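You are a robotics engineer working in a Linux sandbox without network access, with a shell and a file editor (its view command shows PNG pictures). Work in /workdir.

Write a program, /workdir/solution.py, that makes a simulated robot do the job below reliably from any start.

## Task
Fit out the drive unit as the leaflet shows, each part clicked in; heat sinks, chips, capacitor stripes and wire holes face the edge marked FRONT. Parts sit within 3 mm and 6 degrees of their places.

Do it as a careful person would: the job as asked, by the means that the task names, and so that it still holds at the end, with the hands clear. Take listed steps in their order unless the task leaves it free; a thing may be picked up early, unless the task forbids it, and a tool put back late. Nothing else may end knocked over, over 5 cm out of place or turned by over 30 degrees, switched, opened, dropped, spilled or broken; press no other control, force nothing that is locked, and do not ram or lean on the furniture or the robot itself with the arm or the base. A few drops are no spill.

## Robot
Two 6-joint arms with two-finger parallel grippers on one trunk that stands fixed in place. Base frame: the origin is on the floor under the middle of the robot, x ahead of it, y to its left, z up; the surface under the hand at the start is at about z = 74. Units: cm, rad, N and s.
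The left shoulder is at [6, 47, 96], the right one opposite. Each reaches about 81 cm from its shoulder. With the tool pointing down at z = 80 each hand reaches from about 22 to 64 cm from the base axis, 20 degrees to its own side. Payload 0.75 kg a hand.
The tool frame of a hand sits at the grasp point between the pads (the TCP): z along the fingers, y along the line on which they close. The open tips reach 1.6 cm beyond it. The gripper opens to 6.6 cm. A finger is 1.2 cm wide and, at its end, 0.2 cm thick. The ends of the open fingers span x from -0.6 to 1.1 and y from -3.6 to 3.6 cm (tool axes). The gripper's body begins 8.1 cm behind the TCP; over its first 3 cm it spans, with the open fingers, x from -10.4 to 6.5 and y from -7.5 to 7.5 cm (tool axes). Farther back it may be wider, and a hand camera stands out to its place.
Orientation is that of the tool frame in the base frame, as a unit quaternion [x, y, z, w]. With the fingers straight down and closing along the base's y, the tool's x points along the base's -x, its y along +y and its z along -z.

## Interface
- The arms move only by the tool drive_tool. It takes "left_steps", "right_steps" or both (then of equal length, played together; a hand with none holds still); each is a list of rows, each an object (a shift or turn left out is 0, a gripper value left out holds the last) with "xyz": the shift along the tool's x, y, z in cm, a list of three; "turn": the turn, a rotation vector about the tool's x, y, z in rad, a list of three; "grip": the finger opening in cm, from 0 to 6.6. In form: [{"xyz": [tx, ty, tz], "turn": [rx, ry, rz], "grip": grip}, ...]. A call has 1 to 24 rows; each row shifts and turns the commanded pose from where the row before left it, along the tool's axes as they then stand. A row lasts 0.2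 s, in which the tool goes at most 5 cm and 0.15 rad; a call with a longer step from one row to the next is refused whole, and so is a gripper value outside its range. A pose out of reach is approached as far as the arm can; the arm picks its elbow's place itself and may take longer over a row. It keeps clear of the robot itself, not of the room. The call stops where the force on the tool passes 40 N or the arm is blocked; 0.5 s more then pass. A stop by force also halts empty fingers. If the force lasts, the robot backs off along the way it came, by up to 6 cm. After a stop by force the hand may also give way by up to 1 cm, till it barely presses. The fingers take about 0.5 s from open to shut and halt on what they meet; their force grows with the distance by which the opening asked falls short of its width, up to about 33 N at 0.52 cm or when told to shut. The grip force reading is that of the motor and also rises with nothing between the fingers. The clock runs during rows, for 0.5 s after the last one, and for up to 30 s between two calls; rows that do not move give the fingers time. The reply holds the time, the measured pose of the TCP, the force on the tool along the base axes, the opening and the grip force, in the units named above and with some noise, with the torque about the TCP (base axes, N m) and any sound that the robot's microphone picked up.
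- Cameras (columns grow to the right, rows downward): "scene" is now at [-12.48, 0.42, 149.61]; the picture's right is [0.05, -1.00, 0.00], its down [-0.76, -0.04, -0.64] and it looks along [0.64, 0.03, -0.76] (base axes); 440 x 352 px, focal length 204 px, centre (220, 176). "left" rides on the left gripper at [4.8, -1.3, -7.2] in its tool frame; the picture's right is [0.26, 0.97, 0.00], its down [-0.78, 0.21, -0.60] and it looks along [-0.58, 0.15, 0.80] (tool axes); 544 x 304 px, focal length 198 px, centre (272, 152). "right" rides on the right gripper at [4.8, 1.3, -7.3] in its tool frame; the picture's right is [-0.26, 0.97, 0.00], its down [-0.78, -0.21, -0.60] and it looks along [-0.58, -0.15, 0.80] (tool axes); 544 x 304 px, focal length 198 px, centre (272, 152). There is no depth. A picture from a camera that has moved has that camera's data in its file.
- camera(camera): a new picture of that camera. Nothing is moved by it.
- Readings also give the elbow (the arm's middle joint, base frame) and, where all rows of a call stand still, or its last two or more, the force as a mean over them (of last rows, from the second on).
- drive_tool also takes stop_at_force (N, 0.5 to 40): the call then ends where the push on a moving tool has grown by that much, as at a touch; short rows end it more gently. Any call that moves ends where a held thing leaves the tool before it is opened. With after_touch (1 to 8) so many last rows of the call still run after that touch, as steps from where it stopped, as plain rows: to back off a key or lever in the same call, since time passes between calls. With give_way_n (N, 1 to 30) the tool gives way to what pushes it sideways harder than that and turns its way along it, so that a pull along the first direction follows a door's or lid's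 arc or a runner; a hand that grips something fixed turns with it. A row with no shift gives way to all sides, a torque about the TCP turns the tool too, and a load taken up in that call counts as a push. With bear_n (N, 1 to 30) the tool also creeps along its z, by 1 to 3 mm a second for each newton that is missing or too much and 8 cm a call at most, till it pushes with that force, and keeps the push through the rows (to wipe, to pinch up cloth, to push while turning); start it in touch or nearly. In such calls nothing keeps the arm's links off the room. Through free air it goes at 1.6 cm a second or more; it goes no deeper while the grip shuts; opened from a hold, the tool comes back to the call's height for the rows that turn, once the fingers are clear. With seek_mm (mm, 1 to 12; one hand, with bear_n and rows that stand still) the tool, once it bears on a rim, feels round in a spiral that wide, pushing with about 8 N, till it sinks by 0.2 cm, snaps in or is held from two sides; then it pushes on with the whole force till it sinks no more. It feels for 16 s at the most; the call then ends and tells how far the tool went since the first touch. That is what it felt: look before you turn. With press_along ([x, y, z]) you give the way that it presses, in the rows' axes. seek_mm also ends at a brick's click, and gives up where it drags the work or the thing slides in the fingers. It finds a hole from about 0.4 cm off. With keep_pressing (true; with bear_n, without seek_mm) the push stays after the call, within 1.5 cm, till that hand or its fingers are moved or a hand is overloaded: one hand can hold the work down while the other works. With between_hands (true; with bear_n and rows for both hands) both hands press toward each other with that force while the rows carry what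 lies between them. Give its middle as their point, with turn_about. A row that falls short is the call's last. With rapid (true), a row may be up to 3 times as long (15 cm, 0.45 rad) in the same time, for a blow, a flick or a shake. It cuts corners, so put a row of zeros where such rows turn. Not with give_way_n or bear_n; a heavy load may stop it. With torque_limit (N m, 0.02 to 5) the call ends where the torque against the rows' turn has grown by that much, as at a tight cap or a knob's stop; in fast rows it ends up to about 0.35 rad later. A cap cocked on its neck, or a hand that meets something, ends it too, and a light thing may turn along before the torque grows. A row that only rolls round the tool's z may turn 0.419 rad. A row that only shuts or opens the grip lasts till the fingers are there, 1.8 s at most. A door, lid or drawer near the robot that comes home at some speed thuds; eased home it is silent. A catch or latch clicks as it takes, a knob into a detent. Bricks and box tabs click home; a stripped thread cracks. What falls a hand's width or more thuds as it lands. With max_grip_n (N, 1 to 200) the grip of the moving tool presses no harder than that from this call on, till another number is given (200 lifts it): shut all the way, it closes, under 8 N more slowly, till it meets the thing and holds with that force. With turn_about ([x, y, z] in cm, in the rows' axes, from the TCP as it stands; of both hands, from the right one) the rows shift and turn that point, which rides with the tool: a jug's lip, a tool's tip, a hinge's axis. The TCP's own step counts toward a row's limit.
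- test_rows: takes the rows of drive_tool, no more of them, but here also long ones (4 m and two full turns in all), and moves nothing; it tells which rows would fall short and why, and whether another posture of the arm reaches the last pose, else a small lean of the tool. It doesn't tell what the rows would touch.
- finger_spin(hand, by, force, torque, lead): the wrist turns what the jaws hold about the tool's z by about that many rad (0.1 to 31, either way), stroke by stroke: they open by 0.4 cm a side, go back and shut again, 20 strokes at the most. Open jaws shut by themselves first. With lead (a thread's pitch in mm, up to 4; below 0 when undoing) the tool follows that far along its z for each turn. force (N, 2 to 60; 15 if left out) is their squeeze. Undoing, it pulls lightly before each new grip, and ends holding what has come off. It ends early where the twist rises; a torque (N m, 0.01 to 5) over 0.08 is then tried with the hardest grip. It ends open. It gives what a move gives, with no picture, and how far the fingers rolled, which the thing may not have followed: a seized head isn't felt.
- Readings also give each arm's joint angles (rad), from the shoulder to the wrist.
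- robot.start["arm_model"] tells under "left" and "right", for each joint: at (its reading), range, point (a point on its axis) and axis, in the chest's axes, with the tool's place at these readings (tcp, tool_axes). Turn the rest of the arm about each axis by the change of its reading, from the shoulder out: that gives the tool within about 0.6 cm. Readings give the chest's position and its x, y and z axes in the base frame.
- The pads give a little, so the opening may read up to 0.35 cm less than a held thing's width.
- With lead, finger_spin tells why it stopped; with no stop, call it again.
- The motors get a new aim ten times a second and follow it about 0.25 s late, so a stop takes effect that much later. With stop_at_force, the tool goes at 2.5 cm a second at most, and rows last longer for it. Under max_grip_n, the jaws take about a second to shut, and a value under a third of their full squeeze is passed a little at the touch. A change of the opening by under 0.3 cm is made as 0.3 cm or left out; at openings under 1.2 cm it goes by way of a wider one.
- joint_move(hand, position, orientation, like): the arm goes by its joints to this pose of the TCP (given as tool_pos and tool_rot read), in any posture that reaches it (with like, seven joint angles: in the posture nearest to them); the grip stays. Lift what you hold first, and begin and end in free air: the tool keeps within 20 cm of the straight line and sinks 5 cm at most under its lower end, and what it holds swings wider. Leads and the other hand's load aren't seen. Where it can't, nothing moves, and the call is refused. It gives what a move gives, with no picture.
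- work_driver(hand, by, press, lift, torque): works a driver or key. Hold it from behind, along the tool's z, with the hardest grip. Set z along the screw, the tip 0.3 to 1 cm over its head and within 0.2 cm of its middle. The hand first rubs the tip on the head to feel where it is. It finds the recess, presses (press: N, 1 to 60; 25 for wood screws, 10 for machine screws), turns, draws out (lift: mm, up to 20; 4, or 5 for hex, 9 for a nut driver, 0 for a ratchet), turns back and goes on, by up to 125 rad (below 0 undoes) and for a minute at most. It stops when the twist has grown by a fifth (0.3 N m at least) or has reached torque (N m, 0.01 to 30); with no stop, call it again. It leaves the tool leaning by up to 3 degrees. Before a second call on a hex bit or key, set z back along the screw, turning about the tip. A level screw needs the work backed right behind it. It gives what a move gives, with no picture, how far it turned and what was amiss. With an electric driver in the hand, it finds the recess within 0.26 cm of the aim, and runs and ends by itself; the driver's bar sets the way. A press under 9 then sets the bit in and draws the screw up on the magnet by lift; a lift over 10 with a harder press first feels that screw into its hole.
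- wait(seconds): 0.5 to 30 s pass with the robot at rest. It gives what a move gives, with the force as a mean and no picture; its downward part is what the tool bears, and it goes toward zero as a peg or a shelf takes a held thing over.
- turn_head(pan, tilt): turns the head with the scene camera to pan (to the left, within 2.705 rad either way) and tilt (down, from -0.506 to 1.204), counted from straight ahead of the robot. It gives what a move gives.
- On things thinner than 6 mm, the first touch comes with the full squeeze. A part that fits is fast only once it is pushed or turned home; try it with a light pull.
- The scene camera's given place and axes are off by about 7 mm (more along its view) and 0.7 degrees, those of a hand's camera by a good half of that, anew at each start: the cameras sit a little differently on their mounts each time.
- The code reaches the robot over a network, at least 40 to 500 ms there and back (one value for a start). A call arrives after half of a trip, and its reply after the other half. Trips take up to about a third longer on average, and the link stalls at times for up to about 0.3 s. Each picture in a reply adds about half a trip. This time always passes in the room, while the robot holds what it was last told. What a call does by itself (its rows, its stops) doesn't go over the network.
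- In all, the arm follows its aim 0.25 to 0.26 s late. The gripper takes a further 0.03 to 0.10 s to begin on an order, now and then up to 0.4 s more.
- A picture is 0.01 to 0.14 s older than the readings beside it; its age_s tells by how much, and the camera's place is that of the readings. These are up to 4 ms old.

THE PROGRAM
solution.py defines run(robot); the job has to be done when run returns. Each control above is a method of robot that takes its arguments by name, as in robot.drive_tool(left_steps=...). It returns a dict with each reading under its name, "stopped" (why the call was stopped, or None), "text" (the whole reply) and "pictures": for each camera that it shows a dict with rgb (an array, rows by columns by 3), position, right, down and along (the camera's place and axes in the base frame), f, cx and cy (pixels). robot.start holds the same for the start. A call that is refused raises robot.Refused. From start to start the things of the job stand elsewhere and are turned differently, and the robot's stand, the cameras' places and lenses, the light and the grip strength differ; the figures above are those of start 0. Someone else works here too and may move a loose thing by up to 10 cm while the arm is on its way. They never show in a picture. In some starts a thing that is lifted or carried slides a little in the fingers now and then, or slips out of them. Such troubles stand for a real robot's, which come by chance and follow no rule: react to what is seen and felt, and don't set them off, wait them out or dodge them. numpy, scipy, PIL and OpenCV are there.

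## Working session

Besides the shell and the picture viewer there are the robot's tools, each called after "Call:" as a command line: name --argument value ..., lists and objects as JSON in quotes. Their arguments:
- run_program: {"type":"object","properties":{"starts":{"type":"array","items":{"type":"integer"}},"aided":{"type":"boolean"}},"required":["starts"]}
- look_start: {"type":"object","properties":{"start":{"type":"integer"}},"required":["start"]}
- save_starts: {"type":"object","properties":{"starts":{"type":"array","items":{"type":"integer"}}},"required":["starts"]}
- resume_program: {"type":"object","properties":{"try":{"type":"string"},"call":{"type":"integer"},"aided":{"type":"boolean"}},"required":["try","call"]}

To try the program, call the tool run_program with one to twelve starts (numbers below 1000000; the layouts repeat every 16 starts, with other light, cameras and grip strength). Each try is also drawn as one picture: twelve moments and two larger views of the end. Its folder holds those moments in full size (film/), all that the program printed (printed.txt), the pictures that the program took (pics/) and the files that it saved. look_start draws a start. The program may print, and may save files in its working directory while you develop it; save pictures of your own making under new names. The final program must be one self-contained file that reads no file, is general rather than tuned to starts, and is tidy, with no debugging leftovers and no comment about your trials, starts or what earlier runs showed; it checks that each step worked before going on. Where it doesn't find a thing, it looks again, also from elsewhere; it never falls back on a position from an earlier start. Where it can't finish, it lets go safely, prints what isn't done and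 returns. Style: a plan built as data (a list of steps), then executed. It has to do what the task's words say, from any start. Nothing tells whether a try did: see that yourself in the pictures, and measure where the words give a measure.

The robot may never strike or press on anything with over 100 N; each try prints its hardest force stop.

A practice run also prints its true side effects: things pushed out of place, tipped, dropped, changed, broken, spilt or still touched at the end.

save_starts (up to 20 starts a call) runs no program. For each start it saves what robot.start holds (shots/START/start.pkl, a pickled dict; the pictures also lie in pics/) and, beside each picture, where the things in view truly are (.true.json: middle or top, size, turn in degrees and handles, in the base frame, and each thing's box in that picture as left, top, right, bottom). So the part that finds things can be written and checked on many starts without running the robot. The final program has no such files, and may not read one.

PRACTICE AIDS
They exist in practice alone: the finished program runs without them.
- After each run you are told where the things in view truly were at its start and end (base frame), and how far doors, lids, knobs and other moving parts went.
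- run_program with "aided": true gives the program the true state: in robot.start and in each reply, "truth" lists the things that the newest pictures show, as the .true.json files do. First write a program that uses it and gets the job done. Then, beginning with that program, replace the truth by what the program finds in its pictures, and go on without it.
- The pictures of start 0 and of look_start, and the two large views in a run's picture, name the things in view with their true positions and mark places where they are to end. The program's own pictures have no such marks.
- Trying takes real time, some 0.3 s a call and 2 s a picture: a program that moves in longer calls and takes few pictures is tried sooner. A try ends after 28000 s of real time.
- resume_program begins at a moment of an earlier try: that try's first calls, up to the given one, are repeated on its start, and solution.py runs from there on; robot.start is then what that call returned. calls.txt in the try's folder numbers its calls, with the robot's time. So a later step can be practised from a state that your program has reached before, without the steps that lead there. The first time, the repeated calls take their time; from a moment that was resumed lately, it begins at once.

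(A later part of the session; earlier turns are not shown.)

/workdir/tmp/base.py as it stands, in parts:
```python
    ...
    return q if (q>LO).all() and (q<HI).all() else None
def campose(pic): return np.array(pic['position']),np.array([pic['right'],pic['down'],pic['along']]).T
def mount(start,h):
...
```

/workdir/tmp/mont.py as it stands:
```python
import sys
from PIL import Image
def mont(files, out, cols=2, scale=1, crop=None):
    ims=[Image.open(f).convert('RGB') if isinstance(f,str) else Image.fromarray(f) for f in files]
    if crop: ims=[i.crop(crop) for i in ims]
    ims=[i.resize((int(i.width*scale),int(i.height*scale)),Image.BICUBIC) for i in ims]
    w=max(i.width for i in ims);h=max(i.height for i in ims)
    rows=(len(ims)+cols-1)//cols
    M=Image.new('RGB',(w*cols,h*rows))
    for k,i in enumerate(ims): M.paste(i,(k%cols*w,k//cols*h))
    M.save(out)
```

```bash
cd /workdir; head -5 runs/006_start13/printed.txt | cut -c1-600; python3 -c "
import sys,pickle; sys.path.insert(0,'tmp')
from mont import *
import numpy as np
L=pickle.load(open(f'runs/006_start7/log.pkl','rb'))
import itertools
print([(k,len(list(g))) for k,g in itertools.groupby(l['tag'] for l in L)])
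g=lambda a:(255*(a/255.)**.6).astype('uint8')
ims=[g(l['pic']['rgb'][::-1,::-1]) for l in L if l['tag']=='grip' and l['cam']=='left']
import cv2
ims+=[cv2.resize(g(l['pic']['rgb'][80:181,150:331]),None,fx=3,fy=3,interpolation=cv2.INTER_CUBIC) for l in L if l['tag']=='grip' and l['cam']=='scene'][1:4]
ims+=[g(l['pic']['rgb']) for l in L if l['tag']=='finger'][0:7:3]
mont(ims,'tmp/a.png',3,1.1)"
```

```text
STOP stopped in row 5 (right hand): the arm was blocked (hand on the other arm); the commanded pose is now the measured one
right t 35.2 to [ 30. -30.  95.] err [-9.46  6.39  0.14] [  0.47  -0.35 -35.75] F [3.5, 6.6, 1.0] None ['stops so far: 1']
right t 65.6 to [ 30. -42.  82.] err [-13.72  10.56   3.12] [  0.93  -0.25 -59.04] F [5.6, 5.3, -0.5] None ["right hand out of reach, approached as far as the arm can: row 9 (row 9: the arm would meet the robot's body; short by 1.4 cm and 0.122 rad)", 'stops so far: 1']
right t 68.5 to [ 30. -42.  82.] err [-13.72  10.57   3.11] [  1.19  -0.34 -58.78] F [3.2, 5.2, -0.8] None ['stops so far: 1']
right t 71.3 to [ 30. -42.  82.] err [-13.74  10.53   3.09] [  1.1   -0.08 -58.31] F [1.9, 3.5, -1.7] None ['stops so far: 1']
[('grip', 11), ('x', 1), ('finger', 7), ('x', 1), ('finger', 7), ('x', 1), ('power card', 8), ('control card', 8), ('relay', 8), ('capacitor', 8), ('choke', 8), ('blue fuse', 8), ('red fuse', 8), ('yellow fuse', 8), ('three-way terminal block', 8), ('five-way terminal block', 8), ('two-way terminal block', 8), ('four-way terminal block', 8)]
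```

View /workdir/tmp/a.png

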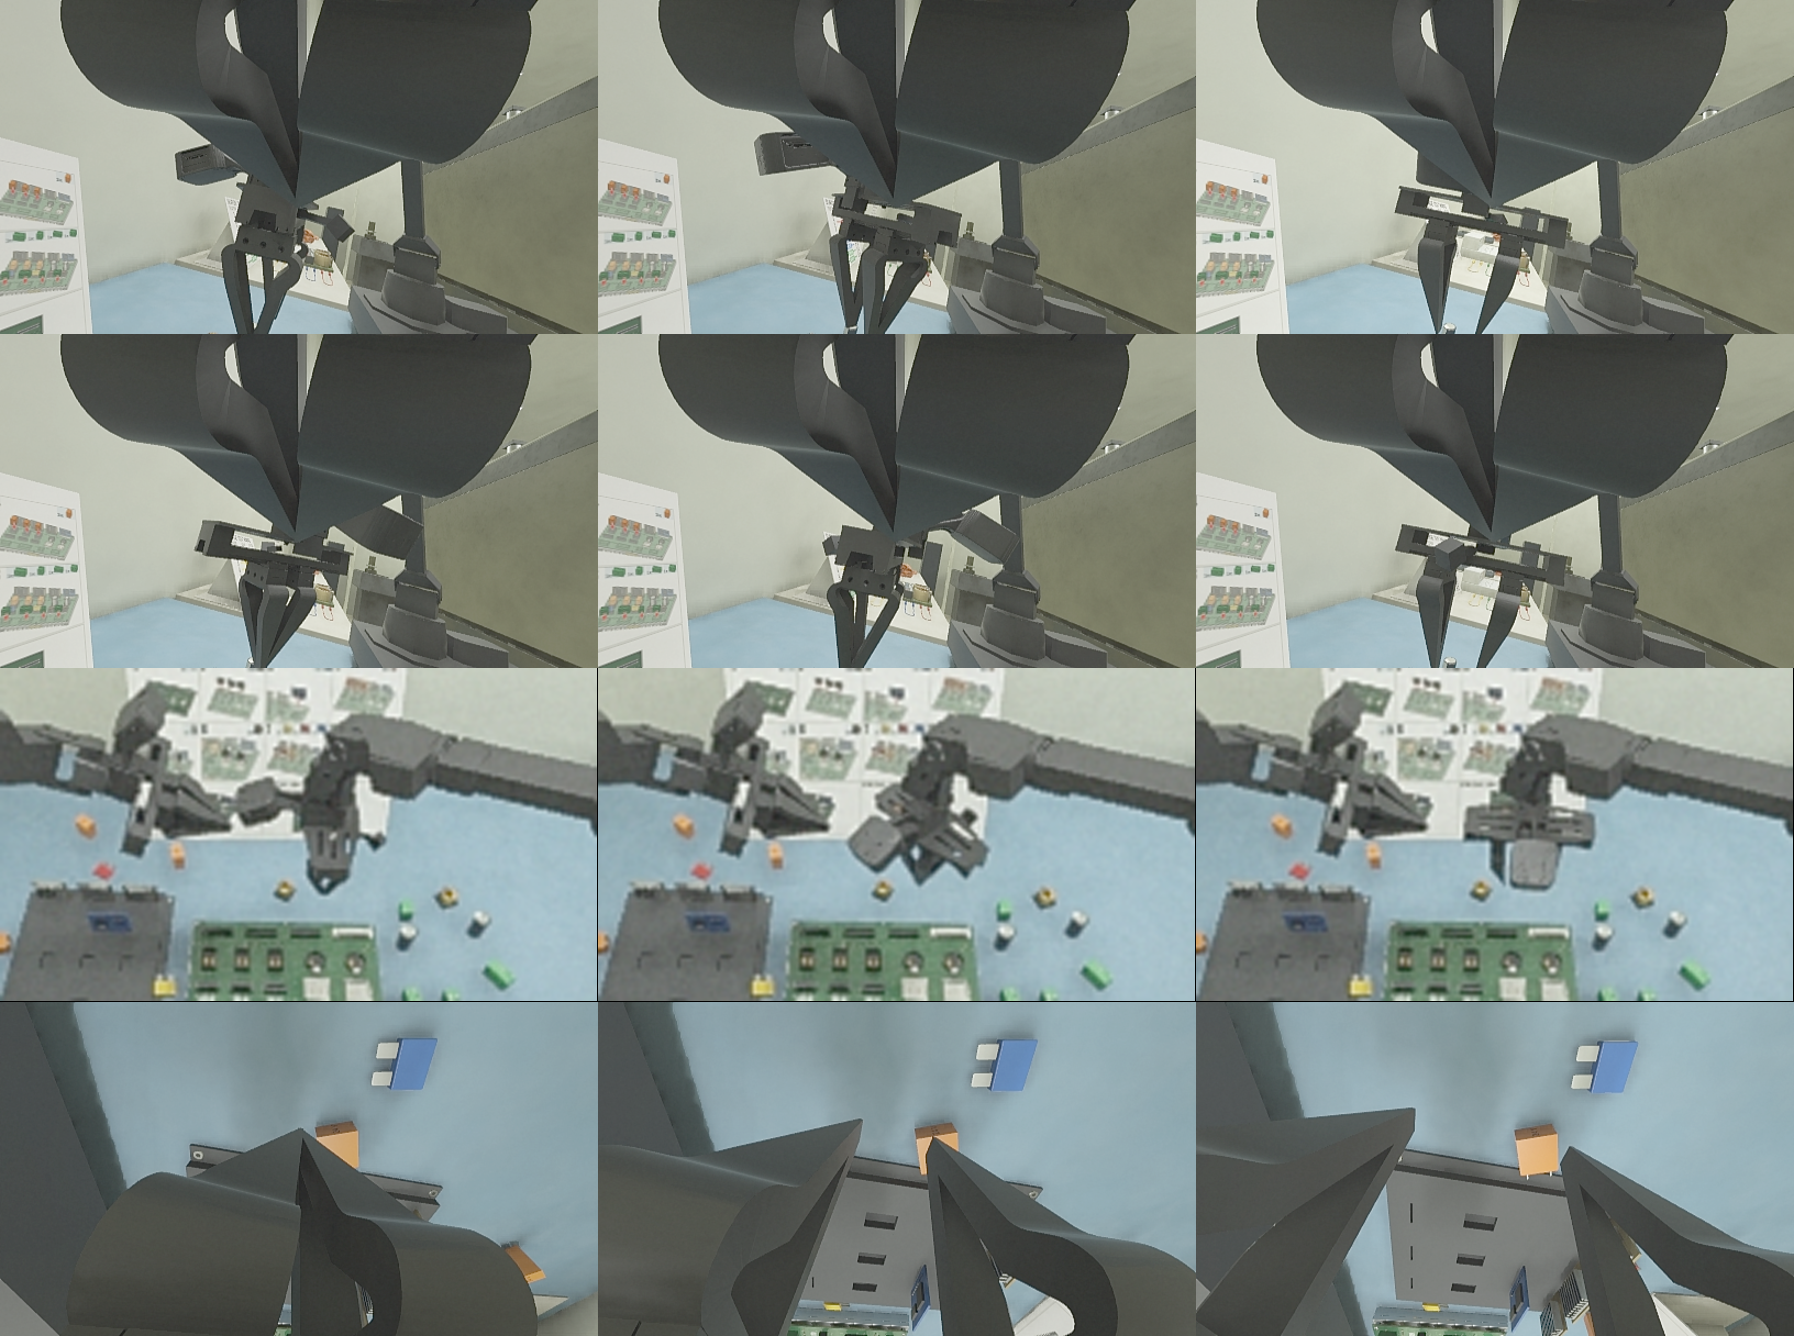

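```bash
cd /workdir; cat > tmp/crops.py <<'E'
import sys,pickle; sys.path.insert(0,'tmp')
from mont import *
from base import *
L=pickle.load(open(f'runs/006_start7/log.pkl','rb'))
ims=[]
for l in L:
    if l.get('thing') and l['tag'] in sys.argv[1].split(','):
        c,C=campose(l['pic']);P=(np.array(l['thing']['centre'])-c)@C
        u,v=P[:2]/P[2]*198.5+[272,152]
        ims.append(cv2.getRectSubPix(l['pic']['rgb'],(130,110),(u,max(v-8,55)))[::-1,::-1])
mont(ims,'tmp/a.png',8,1.8)
E
python3 tmp/crops.py "power card,control card,relay,capacitor,choke,red fuse,yellow fuse,three-way terminal block,two-way terminal block"
```

```text
(no output)
```

View /workdir/tmp/a.png

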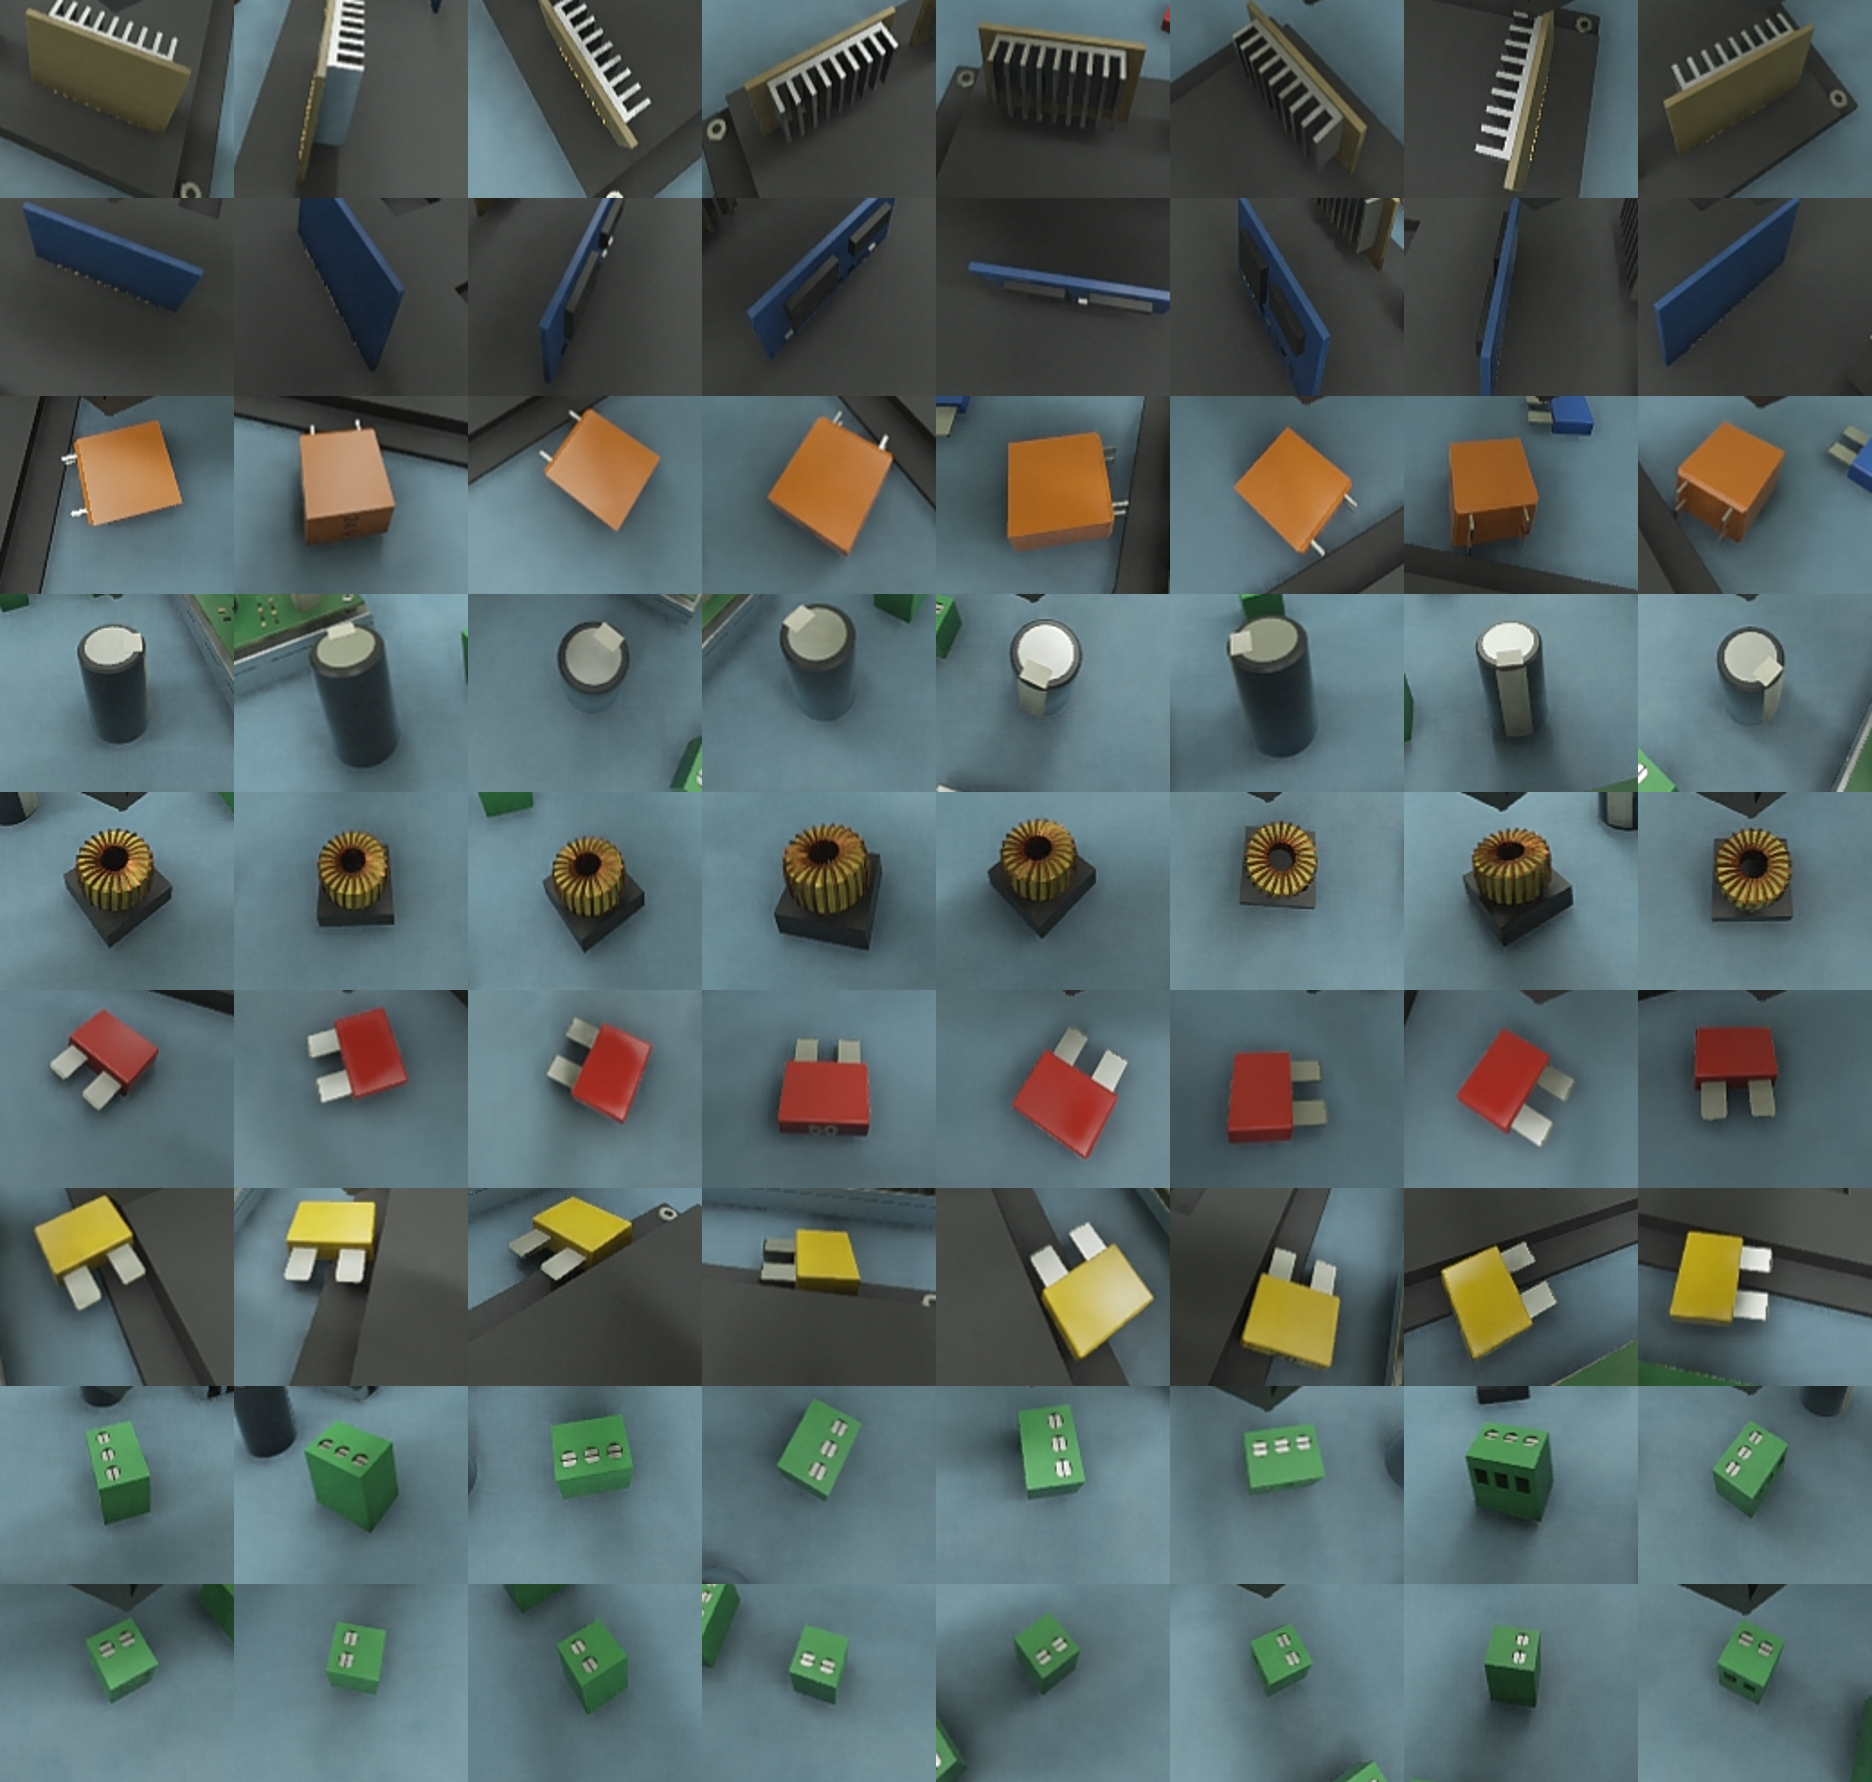

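```bash
cd /workdir; mkdir -p src
cat > src/a_geom.py <<'E'
"""Fits out the drive unit: finds each part, brings it to its socket and clicks it in."""
import itertools

import cv2
import numpy as np
from scipy import sparse
from scipy.spatial.transform import Rotation

cv2.setNumThreads(1)

# ---------------------------------------------------------------- geometry (cm, rad; poses are 4 x 4)

X, Y, Z = np.eye(3)
DEG = np.pi / 180
norm = np.linalg.norm


def rot_x(a):
    c, s = np.cos(a), np.sin(a)
    return np.array([[1, 0, 0], [0, c, -s], [0, s, c]])


def rot_y(a):
    c, s = np.cos(a), np.sin(a)
    return np.array([[c, 0, s], [0, 1, 0], [-s, 0, c]])


def rot_z(a):
    c, s = np.cos(a), np.sin(a)
    return np.array([[c, -s, 0], [s, c, 0], [0, 0, 1]])


def rot_of(vector):
    return cv2.Rodrigues(np.asarray(vector, float))[0]


def vector_of(rot):
    return Rotation.from_matrix(rot).as_rotvec()


def pose_of(place=(0, 0, 0), rot=None):
    pose = np.eye(4)
    pose[:3, 3] = place
    if rot is not None:
        pose[:3, :3] = rot
    return pose


def inverse(pose):
    return pose_of(-pose[:3, 3] @ pose[:3, :3], pose[:3, :3].T)


def carry(pose, points):
    return np.asarray(points) @ pose[:3, :3].T + pose[:3, 3]


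def shifted(pose, shift):
    return pose_of(pose[:3, 3] + shift, pose[:3, :3])


def stepped(pose, step):
    """The pose after a shift and a turn along its own axes."""
    return pose @ pose_of(step[:3], rot_of(step[3:]))


def step_between(start, end):
    rel = inverse(start) @ end
    return np.r_[rel[:3, 3], vector_of(rel[:3, :3])]


def apart(a, b):
    """Distance and angle between two poses."""
    step = step_between(a, b)
    return norm(step[:3]), norm(step[3:])


def skew(v):
    return np.array([[0, -v[2], v[1]], [v[2], 0, -v[0]], [-v[1], v[0], 0]])


def adjoint(pose):
    """Turns a small step along the axes of a pose into one along the axes of its parent frame."""
    out = np.zeros((6, 6))
    out[:3, :3] = out[3:, 3:] = pose[:3, :3]
    out[:3, 3:] = skew(pose[:3, 3]) @ pose[:3, :3]
    return out


def belief(rot, shift, turn):
    """Information matrix of a pose with spreads given along the axes of its parent frame."""
    both = adjoint(pose_of(rot=rot))
    return both.T @ np.diag(np.r_[shift * np.ones(3), turn * np.ones(3)] ** -2.0) @ both


E
cat > src/b_shapes.py <<'E'
# ---------------------------------------------------------------- what the things look like

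PAINT = dict(
    pcb=(58, 108, 62), black=(52, 51, 52), white=(215, 212, 202), gold=(200, 170, 80), steel=(190, 190, 182),
    leaf=(58, 118, 64), green=(72, 150, 80), orange=(205, 115, 48), red=(170, 35, 35), yellow=(200, 170, 35),
    blue=(48, 85, 180), navy=(42, 72, 135), tan=(150, 128, 72), copper=(150, 105, 45), hole=(14, 16, 14),
    sleeve=(48, 52, 58), finger=(42, 43, 42), fin=(110, 112, 110))


class Shape:
    """A surface made of painted quadrilaterals; those of one patch share a shade."""

    def __init__(self):
        self.quads, self.patch, self.paints, self.dims = [], [], [], []

    def add(self, quads, paint, dim=1.0):
        self.quads += list(quads)
        self.patch += [len(self.paints)] * len(quads)
        self.paints.append(paint)
        self.dims.append(dim)

    def band(self, lower, upper, paint, share=1, dim=1.0):
        """The skin between two loops that run anticlockwise."""
        quads = np.stack([lower, np.roll(lower, -1, 0), np.roll(upper, -1, 0), upper], 1)
        for i in range(0, len(quads), share):
            self.add(quads[i:i + share], paint, dim)

    def cap(self, loop, paint, dim=1.0):
        last = len(loop) - 1
        self.add([loop[[i, i + 1, last - i - 1, last - i]] for i in range(len(loop) // 2 - 1)], paint, dim)

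    def box(self, x, y, size, bottom, top, paint, lid=None):
        lower, upper = oblong(x, y, size, bottom), oblong(x, y, size, top)
        self.band(lower, upper, paint)
        self.cap(upper, lid or paint)
        self.cap(lower[::-1], paint)

    def well(self, outer, inner, top, paint, share=1):
        """A wall on the loop outer, round a floor whose edge is the loop inner."""
        rims = [loop * (1, 1, 0) + top * Z for loop in (outer, inner)]
        self.band(outer, rims[0], paint, share)
        self.band(rims[0], rims[1], paint, len(outer))
        self.band(rims[1], inner, paint, share, 0.85)
        self.cap(inner, paint, 0.85)

    def done(self):
        self.quads, self.patch = np.array(self.quads, float), np.array(self.patch)
        q = self.quads
        normals = np.zeros((len(self.paints), 3))
        np.add.at(normals, self.patch, np.cross(q[:, 2] - q[:, 0], q[:, 3] - q[:, 1]))
        self.normals = normals / (norm(normals, axis=1, keepdims=True) + 1e-9)
        self.colours = np.array([PAINT[p] for p in self.paints]) * np.array(self.dims)[:, None]
        self.low, self.high = q.min((0, 1)), q.max((0, 1))
        self.corners = np.array(list(itertools.product(*zip(self.low, self.high))))
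        return self


def oblong(x, y, size, z):
    return np.array([[-.5, -.5, 0], [.5, -.5, 0], [.5, .5, 0], [-.5, .5, 0]]) * (*size, 0) + (x, y, z)


def circle(x, y, radius, z, n=20):
    a = np.arange(n) * 2 * np.pi / n
    radius = radius * np.sqrt(2 * np.pi / n / np.sin(2 * np.pi / n))
    return np.c_[x + radius * np.cos(a), y + radius * np.sin(a), np.full(n, z)]


E
cat > src/c_vision.py <<'E'
# ---------------------------------------------------------------- drawing shapes and fitting them to pictures


def runs_of(counts):
    """For runs of these lengths: the run of each element and its place in that run."""
    run = np.repeat(np.arange(len(counts), dtype=np.int32), counts)
    return run, np.arange(len(run), dtype=np.int32) - np.repeat((np.cumsum(counts) - counts).astype(np.int32), counts)


def draw(quads, f, cx, cy, width, height):
    """Per pixel the nearest quadrilateral (counted from 1, 0 for none) and its inverse depth."""
    normals = np.cross(quads[:, 2] - quads[:, 0], quads[:, 3] - quads[:, 1])
    offsets = (normals * quads.mean(1)).sum(1)
    shown = np.flatnonzero((offsets < -1e-6) & (quads[..., 2].max(1) > 0.3))
    quads, planes = quads[shown], normals[shown] / offsets[shown, None]
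    edges = np.cross(quads, np.roll(quads, -1, 1)) + (1e-18, 0, -1e-12)
    ahead = quads[..., 2].min(1) > 0.05
    v = f * quads[..., 1] / np.maximum(quads[..., 2], 0.05) + cy - 0.5
    first = np.where(ahead, np.ceil(v.min(1)), 0).clip(0, height).astype(int)
    last = np.where(ahead, np.ceil(v.max(1)), height).clip(0, height).astype(int)
    face, row = runs_of(last - first)
    row = row + first[face]
    y = (row + 0.5 - cy) / f
    a, b, c = edges.T[:, :, face]
    cut = -(b * y + c) / a * f + cx - 0.5
    left = np.ceil(np.where(a < 0, cut, 0).max(0, initial=0).clip(0, width)).astype(int)
    right = np.ceil(np.where(a > 0, cut, width).min(0, initial=width).clip(0, width)).astype(int)
    counts = np.maximum(right - left, 0)
    along = runs_of(counts)[1]
    plane = planes[face] * 2.0 ** 19
    start = plane[:, 0] * (left + 0.5 - cx) / f + plane[:, 1] * y + plane[:, 2]
    near = np.repeat(start.astype('f'), counts) + np.repeat((plane[:, 0] / f).astype('f'), counts) * along.astype('f')
    packed = (near.clip(0, 2 ** 20 - 1).astype(np.int32) << 11) + np.repeat((shown[face] + 1).astype(np.int32), counts)
    canvas = np.zeros(height * width, np.int32)
    np.maximum.at(canvas, np.repeat(row * width + left, counts) + along, packed)
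    canvas = canvas.reshape(height, width)
    return canvas & 2047, (canvas >> 11).astype('f') / 2 ** 19


def blur(image, sigma):
    size = 2 * int(2.5 * sigma + 0.5) + 1
    return cv2.GaussianBlur(image, (size, size), sigma)


def grow(image, by):
    return cv2.dilate(image, np.ones((2 * by + 1, 2 * by + 1), np.uint8))


def shrink(image, by):
    height, width = image.shape[0] // by, image.shape[1] // by
    return cv2.resize(image[:height * by, :width * by], (width, height), interpolation=cv2.INTER_AREA)


def spread(image, weight):
    """Carries the colours of the weighted pixels smoothly over the whole image."""
    small = shrink(np.dstack([image * weight[..., None], weight]), 2)
    field = blur(small, 1.0) + 0.02 * blur(small, 4.0) + 1e-4 * (small.mean((0, 1)) + 1e-6)
    return cv2.resize(field[..., :3] / field[..., 3:], image.shape[1::-1])


def detail(image):
    return blur(image, 0.7) - blur(image, 2.5)


class View:
    """A picture with its camera; free is 1 where the camera's own fingers are not in the way."""

    def __init__(self, picture):
        self.rgb = np.ascontiguousarray(picture['rgb'], np.uint8)
        self.f, self.cx, self.cy = picture['f'], picture['cx'], picture['cy']
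        axes = np.array([picture['right'], picture['down'], picture['along']]).T
        self.pose = pose_of(picture['position'], rot_of(vector_of(axes)))
        self.height, self.width = self.rgb.shape[:2]
        self.free = np.ones((self.height, self.width), 'f')

    def pixels(self, points):
        """Picture places of points in the camera's frame."""
        return points[..., :2] / np.maximum(points[..., 2:], 0.3) * self.f + (self.cx, self.cy)

    def ray(self, u, v):
        return self.pose[:3, :3] @ ((u - self.cx) / self.f, (v - self.cy) / self.f, 1)

    def window(self, points, scale, margin=7):
        """Left, top, right and bottom round points, in pixels that are scale times as wide."""
        uv = self.pixels(points) / scale
        size = (self.width // scale, self.height // scale)
        return np.r_[np.clip(uv.min(0) - margin, 0, size), np.clip(uv.max(0) + margin + 1, 0, size)].astype(int)

    def outline(self, quads):
        return (draw(quads, self.f, self.cx, self.cy, self.width, self.height)[0] > 0).astype('f')


class Sketch:
    """A shape drawn into a window of a view, with its shades matched to what the view shows."""

    def __init__(self, view, shape, pose, scale, window, cover=None, trust=6.0):
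        left, top, right, bottom = window
        width, height = right - left, bottom - top
        self.f, self.cx, self.cy = view.f / scale, view.cx / scale - left, view.cy / scale - top
        self.size, self.cover = (width, height), cover
        self.fine = 3 if width * height < 16000 else 2
        part = np.s_[top * scale:bottom * scale, left * scale:right * scale]
        self.seen = shrink(view.rgb[part].astype('f'), scale)
        shares, self.near = self.shares(shape, pose)
        glossy = np.array([0, 0] + [p == 'pcb' for p in shape.paints], 'f')
        outside, hidden, gloss = (shares @ np.c_[np.eye(len(glossy), 2, dtype='f'), glossy]).T.reshape(3, height, width)
        self.inside = 1 - outside - hidden
        self.free = 1 - grow(((hidden > 0) | (shrink(view.free[part], scale) < 0.99)).astype('f'), 1)
        self.ground = np.zeros_like(self.seen)
        for area in (outside, gloss):
            if area.any():
                self.ground += area[..., None] * spread(self.seen, (grow(1 - area, 1) < 0.01) * self.free)
        up = shape.normals @ (view.pose[2, :3] @ pose[:3, :3])
        guess = np.vstack([np.zeros((2, 3)), shape.colours * (0.58 + 0.42 * up.clip(-0.3, 1))[:, None]]).astype('f')
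        solid = ((self.inside - gloss > 0.9) * self.free).ravel()
        gain = (solid @ self.seen.reshape(-1, 3).sum(1) + 3e3) / (solid @ (shares @ guess.sum(1)) + 3e3)
        painted = (1 - glossy)[:, None] * (np.arange(len(glossy)) > 1)[:, None]
        self.guess = guess * np.float32(np.clip(gain, 0.6, 1.5)) * painted
        self.colours = self.guess.copy()
        self.counts = (shares.T @ self.free.ravel())[:, None]
        for _ in range(3 if trust < np.inf else 0):
            miss = (self.seen - self.paint(shares)) * self.free[..., None]
            pull = shares.T @ miss.reshape(-1, 3) + trust * (self.guess - self.colours)
            self.colours += painted * pull / (self.counts + trust)
        self.drawn = self.paint(shares)
        self.drawn += (self.seen - self.drawn) * (1 - self.free[..., None])

    def shares(self, shape, pose):
        """How much of each pixel is ground, cover and each patch; and each pixel's inverse depth."""
        (width, height), n = self.size, self.fine
        quads, patch = carry(pose, shape.quads), np.r_[0, shape.patch + 2]
        if self.cover is not None:
            quads, patch = np.concatenate([quads, self.cover]), np.r_[patch, np.ones(len(self.cover), int)]
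        faces, near = draw(quads, self.f * n, self.cx * n, self.cy * n, width * n, height * n)
        labels = patch.astype(np.int32)[faces.reshape(height, n, width, n).transpose(0, 2, 1, 3).ravel()]
        parts = (np.full(len(labels), 1 / n ** 2, 'f'), labels, np.arange(0, len(labels) + 1, n * n, dtype=np.int32))
        return sparse.csr_matrix(parts, shape=(width * height, len(shape.paints) + 2)), grow(near, 1)[1::n, 1::n]

    def paint(self, shares):
        return blur((shares @ self.colours).reshape(self.seen.shape) + self.ground, 0.55)

    def slopes(self, pose):
        """The telling pixels, their points on the shape and how their colours change with the pose."""
        self.model = detail(self.drawn)
        du, dv = (cv2.Sobel(self.model, -1, *d, ksize=1, scale=0.5) for d in ((1, 0), (0, 1)))
        near = grow(self.near, 1)
        near = np.where(near > 0, near, grow(near, 2))
        usable = (near > 0) & (grow(1 - self.free, 1) == 0) & (cv2.transform(du * du + dv * dv, np.ones((1, 3))) > 1.0)
        usable[:2] = usable[-2:] = usable[:, :2] = usable[:, -2:] = False
        v, u = np.nonzero(usable)
        thin = len(u) // 6000 + 1
        v, u = v[::thin], u[::thin]
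        rays = np.c_[(u + 0.5 - self.cx) / self.f, (v + 0.5 - self.cy) / self.f, np.ones(len(u))]
        points = carry(inverse(pose), rays / near[v, u, None])
        flows = [(pose[i, :3] - rays[:, i, None] * pose[2, :3]) * (self.f * near[v, u, None]) for i in (0, 1)]
        flow_u, flow_v = (np.hstack([flow, np.cross(points, flow)]).astype('f')[:, None] for flow in flows)
        return v, u, points, du[v, u, :, None] * flow_u + dv[v, u, :, None] * flow_v


class Fit:
    """The pose of a shape in a camera's frame, the information on it and how well the picture agrees (0 to 1)."""

    def __init__(self, view, shape, pose, scales, prior, expected=None, cover=None):
        self.pose, self.info, self.match, self.sketch = pose, np.zeros((6, 6)), 0.0, None
        expected = pose if expected is None else expected
        for scale in scales:
            window = view.window(carry(self.pose, shape.corners), scale)
            if min(window[2:] - window[:2]) < 8:
                return
            self.sketch = Sketch(view, shape, self.pose, scale, window, cover, 6.0 if scale == 1 else 20.0)
            self.improve(self.sketch, prior, expected)

    def improve(self, sketch, prior, expected):
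        v, u, points, slopes = sketch.slopes(self.pose)
        if len(u) < 12:
            self.match = 0.0
            return
        seen, wanted, flat = detail(sketch.seen), sketch.model[v, u], slopes.reshape(-1, 6)
        plot = np.zeros(sketch.free.shape, 'f')
        plot[v, u] = 1
        density = cv2.blur(plot, (5, 5))[v, u]
        for _ in range(5):
            p = carry(self.pose, points)
            places = p[:, :2] / p[:, 2:] * sketch.f + (sketch.cx - 0.5, sketch.cy - 0.5)
            found = cv2.remap(seen, places.astype('f')[None], None, cv2.INTER_LINEAR)[0]
            miss = found - wanted
            plot[v, u] = np.einsum('ij,ij->i', miss, miss)
            weight = 0.15 / (12 + cv2.blur(plot, (5, 5))[v, u] / density)
            weighted = flat * np.repeat(weight, 3)[:, None]
            self.info = (weighted.T @ flat).astype(float)
            pull = prior @ step_between(self.pose, expected) - weighted.T @ miss.ravel()
            self.pose = stepped(self.pose, np.linalg.solve(self.info + prior, pull))
        even = 1 / (150 + blur(cv2.transform(sketch.model ** 2, np.ones((1, 3))), 2.0)[v, u, None])
        self.match = float((even * found * wanted).sum() / np.sqrt((even * found ** 2).sum() * (even * wanted ** 2).sum() + 1e-9))


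def slide(view, shape, pose, scale, reach, rolls=(0,), cover=None):
    """Turns a pose about the camera to where the shape, slid by up to reach pixels, agrees best."""
    best = (-np.inf, pose)
    pad = int(reach / scale) + 1
    for roll in rolls:
        middle = carry(pose, (shape.low + shape.high) / 2)
        rolled = pose_of(rot=rot_of(middle / norm(middle) * roll)) @ pose
        window = view.window(carry(rolled, shape.corners), scale, pad + 3)
        if min(window[2:] - window[:2]) < 8:
            continue
        sketch = Sketch(view, shape, rolled, scale, window, cover, np.inf)
        free = 1 - grow(1 - sketch.free, 1)
        v, u = np.nonzero(sketch.inside * free)
        if len(u) < 5:
            continue
        seen, drawn = (d * (free / np.sqrt(blur((d * d).sum(2), 2.0) + 100))[..., None]
                       for d in (detail(sketch.seen), detail(sketch.drawn)))
        drawn *= grow(sketch.inside, 2)[..., None]
        scores = cv2.matchTemplate(np.pad(seen, ((pad, pad), (pad, pad), (0, 0))), drawn, cv2.TM_CCORR)
        scores /= (drawn ** 2).sum() + 1e-6
        _, score, _, at = cv2.minMaxLoc(scores)
        if score > best[0]:
            a = np.array([u.mean() + 0.5 - sketch.cx, v.mean() + 0.5 - sketch.cy, sketch.f])
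            b = a + (at[0] - pad, at[1] - pad, 0)
            best = (score, pose_of(rot=rot_of(np.cross(a, b) / norm(a) / norm(b))) @ rolled)
    return best


E
cat > tmp/models.py <<'E'
import os; os.environ['OPENBLAS_NUM_THREADS']='1'
import sys,pickle,time,json; sys.path.insert(0,'/workdir/tmp')
from mont import mont
for f in ('a_geom','b_shapes','c_vision'): exec(compile(open(f'/workdir/src/{f}.py').read(),f,'exec'))
np.set_printoptions(precision=3,suppress=True,linewidth=170)
FP=dict(xl0=-.55,xh0=.55,yi0=0.,yo0=.2,z1=-1.5,xl1=-1.2,xh1=1.85,yo1=1.1,z2=-4.3,xl2=-1.9,xh2=3.0,yo2=1.9,z3=-5.0,xh3=3.2,yo3=2.1,z4=-5.7,xh4=2.95,z5=-6.3,xh5=2.2,yi5=.15)
def finger_dev(P,gap):
    s=Shape()
    yi=lambda z:P['yi0']+(P['yi5']-P['yi0'])*(1.6-z)/7.9
    xl=lambda z:P['xl0']+(P['xl2']-P['xl0'])*(1.6-z)/5.9
    S=[(1.6,P['xh0'],P['yo0']),(P['z1'],P['xh1'],P['yo1']),(P['z2'],P['xh2'],P['yo2']),(P['z3'],P['xh3'],P['yo3']),(P['z4'],P['xh4'],P['yo3']),(P['z5'],P['xh5'],P['yo3']),(-9,P['xh5'],P['yo3'])]
    for sg in(1,-1):
        L=[oblong((xl(z)+xh)/2,sg*(gap/2+(yi(z)+yo)/2),(xh-xl(z),yo-yi(z)),z) for z,xh,yo in S]
        for a,b in zip(L,L[1:]): s.band(b,a,'finger')
        s.cap(L[0],'finger')
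    return s.done()
BP=dict(W=28.,D=19.,zp=2.3,cy=7.4,c0=-10.6,cp=6.7,cl=5.0,cw=1.0,cil=4.4,ciw=.35,cz=3.5,kx=10.1,kl=5.8,kil=5.2,
 ry=2.6,r0=-11.,rp=4.8,rw=2.3,rl=3.3,rt=.2,rz=3.9,rf=2.5,ay=2.6,a0=4.6,ap=6.,ar=1.35,ari=1.0,az=3.5,af=2.5,tby=1.4,tbw=.9,tbl=.7,tbz=3.55,
 hy=-2.2,h0=4.6,hp=6.,hw=3.3,ht=.2,hz=3.2,hf=2.5,fy=-2.2,f0=-11.,fp=4.8,fl=3.3,fw=1.,fil=2.6,fiw=.35,fz=3.6,
 ty=-7.2,t0=-10.8,t1=-3.8,t2=3.,t3=9.8,tw=2.3,tt=.2,tz=3.3,tf=2.5,te=.5,sx=13.3,sy=8.8)
TL={2:1.72,3:2.48,4:3.24,5:4.0}
def board_dev(P):
    s=Shape();globals().update({'_'+k:v for k,v in P.items()})
    s.cap(oblong(0,0,(_W,_D),_zp),'pcb')
    s.band(oblong(0,0,(_W,_D),_zp-.2),oblong(0,0,(_W,_D),_zp),'leaf')
    s.band(oblong(0,0,(_W,_D),0),oblong(0,0,(_W,_D),_zp-.2),'steel')
    def sock(x,y,o,i,top,fl,paint,gold=0):
        s.well(oblong(x,y,o,_zp),oblong(x,y,i,fl),top,paint)
        if gold:
            s.add([oblong(x+k*gold,y,(.3,.8),fl+.03) for k in(-1,1)],'gold')
    for k in range(3):
        sock(_c0+k*_cp,_cy,(_cl,_cw),(_cil,_ciw),_cz,2.5,'black')
        sock(_r0+k*_rp,_ry,(_rw,_rl),(_rw-2*_rt,_rl-2*_rt),_rz,_rf,'black',.45)
        sock(_f0+k*_fp,_fy,(_fl,_fw),(_fil,_fiw),_fz,2.5,'black')
    sock(_kx,_cy,(_kl,_cw),(_kil,_ciw),_cz,2.5,'white')
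    for k in range(2):
        x=_a0+k*_ap
        s.well(circle(x,_ay,_ar,_zp),circle(x,_ay,_ari,_af),_az,'black',4)
        s.add([oblong(x+j*.6,_ay,(.3,.8),_af+.03) for j in(-1,1)],'gold')
        s.box(x,_ay-_tby,(_tbw,_tbl),_zp,_tbz,'white')
        sock(_h0+k*_hp,_hy,(_hw,_hw),(_hw-2*_ht,)*2,_hz,_hf,'white',.7)
    for x,n in((_t0,3),(_t1,5),(_t2,2),(_t3,4)):
        l=TL[n]+_te
        sock(x,_ty,(l,_tw),(l-2*_tt,_tw-2*_tt),_tz,_tf,'leaf',TL[n]/4)
    for x in(-_sx,0,_sx):
        for y in(-_sy,_sy): s.band(circle(x,y,.28,_zp+.1,8),circle(x,y,.1,_zp+.1,8),'steel',8)
    return s.done()
def nominal(h):
    s=1 if h=='left' else -1
    al=np.array([-.577,.153*s,.8025]);al/=norm(al);r=np.array([.153*s,.577,0]);r/=norm(r)
    return pose_of((4.82,-1.28*s,-7.25),np.array([r,np.cross(al,r),al]).T)
def overlay(view,shape,pose,S=2,im=None,col=(255,0,255)):
    if im is None: im=cv2.resize((255*(view.rgb/255.)**.75).astype('uint8'),None,fx=S,fy=S,interpolation=cv2.INTER_CUBIC)
    ids=np.r_[0,shape.patch+1][draw(carry(pose,shape.quads),view.f*S,view.cx*S,view.cy*S,view.width*S,view.height*S)[0]]
    e=(ids!=np.roll(ids,1,0))|(ids!=np.roll(ids,1,1)); im[e]=im[e]*.45+np.array(col)*.55
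    return im
def load(n,d):
    try: d.update(json.load(open(f'/workdir/tmp/{n}.json')))
    except FileNotFoundError: pass
load('FP',FP);load('BP',BP)
E
python3 - <<'E'
exec(open('tmp/models.py').read())
L=pickle.load(open('runs/006_start7/log.pkl','rb'))
ims=[]
for l in [l for l in L if l['tag']=='finger']:
    h=l['cam'];g=l['last'][h+'_finger_gap'];print(g,end=' ')
    if round(g) not in(0,3,7):continue
    v=View(l['pic']);s=finger_dev(FP,g);T=inverse(nominal(h))
    t=time.time();F=Fit(v,s,T,(8,8,4,4,2,2),belief(np.eye(3),.5,.003));print(time.time()-t,F.match,inverse(F.pose)[:3,3])
    ims.append(overlay(v,s,F.pose))
mont(ims,'tmp/a.png',2,.8)
E
```

```text
0.0 0.09027218818664551 0.3113560080528259 [ 5.501 -1.354 -8.153]
1.0 2.0 3.0 0.0883336067199707 0.1316668540239334 [ 5.408 -1.235 -7.598]
4.0 5.0 6.6 0.0740196704864502 0.2532702386379242 [ 5.202 -1.394 -7.164]
0.0 0.05947518348693848 0.34408843517303467 [ 5.219  1.076 -7.038]
1.0 2.0 3.0 0.06609058380126953 0.1431114226579666 [ 5.32   1.111 -7.139]
4.0 5.0 6.6 0.07027578353881836 0.2839275002479553 [ 5.219  1.024 -7.36 ]
```

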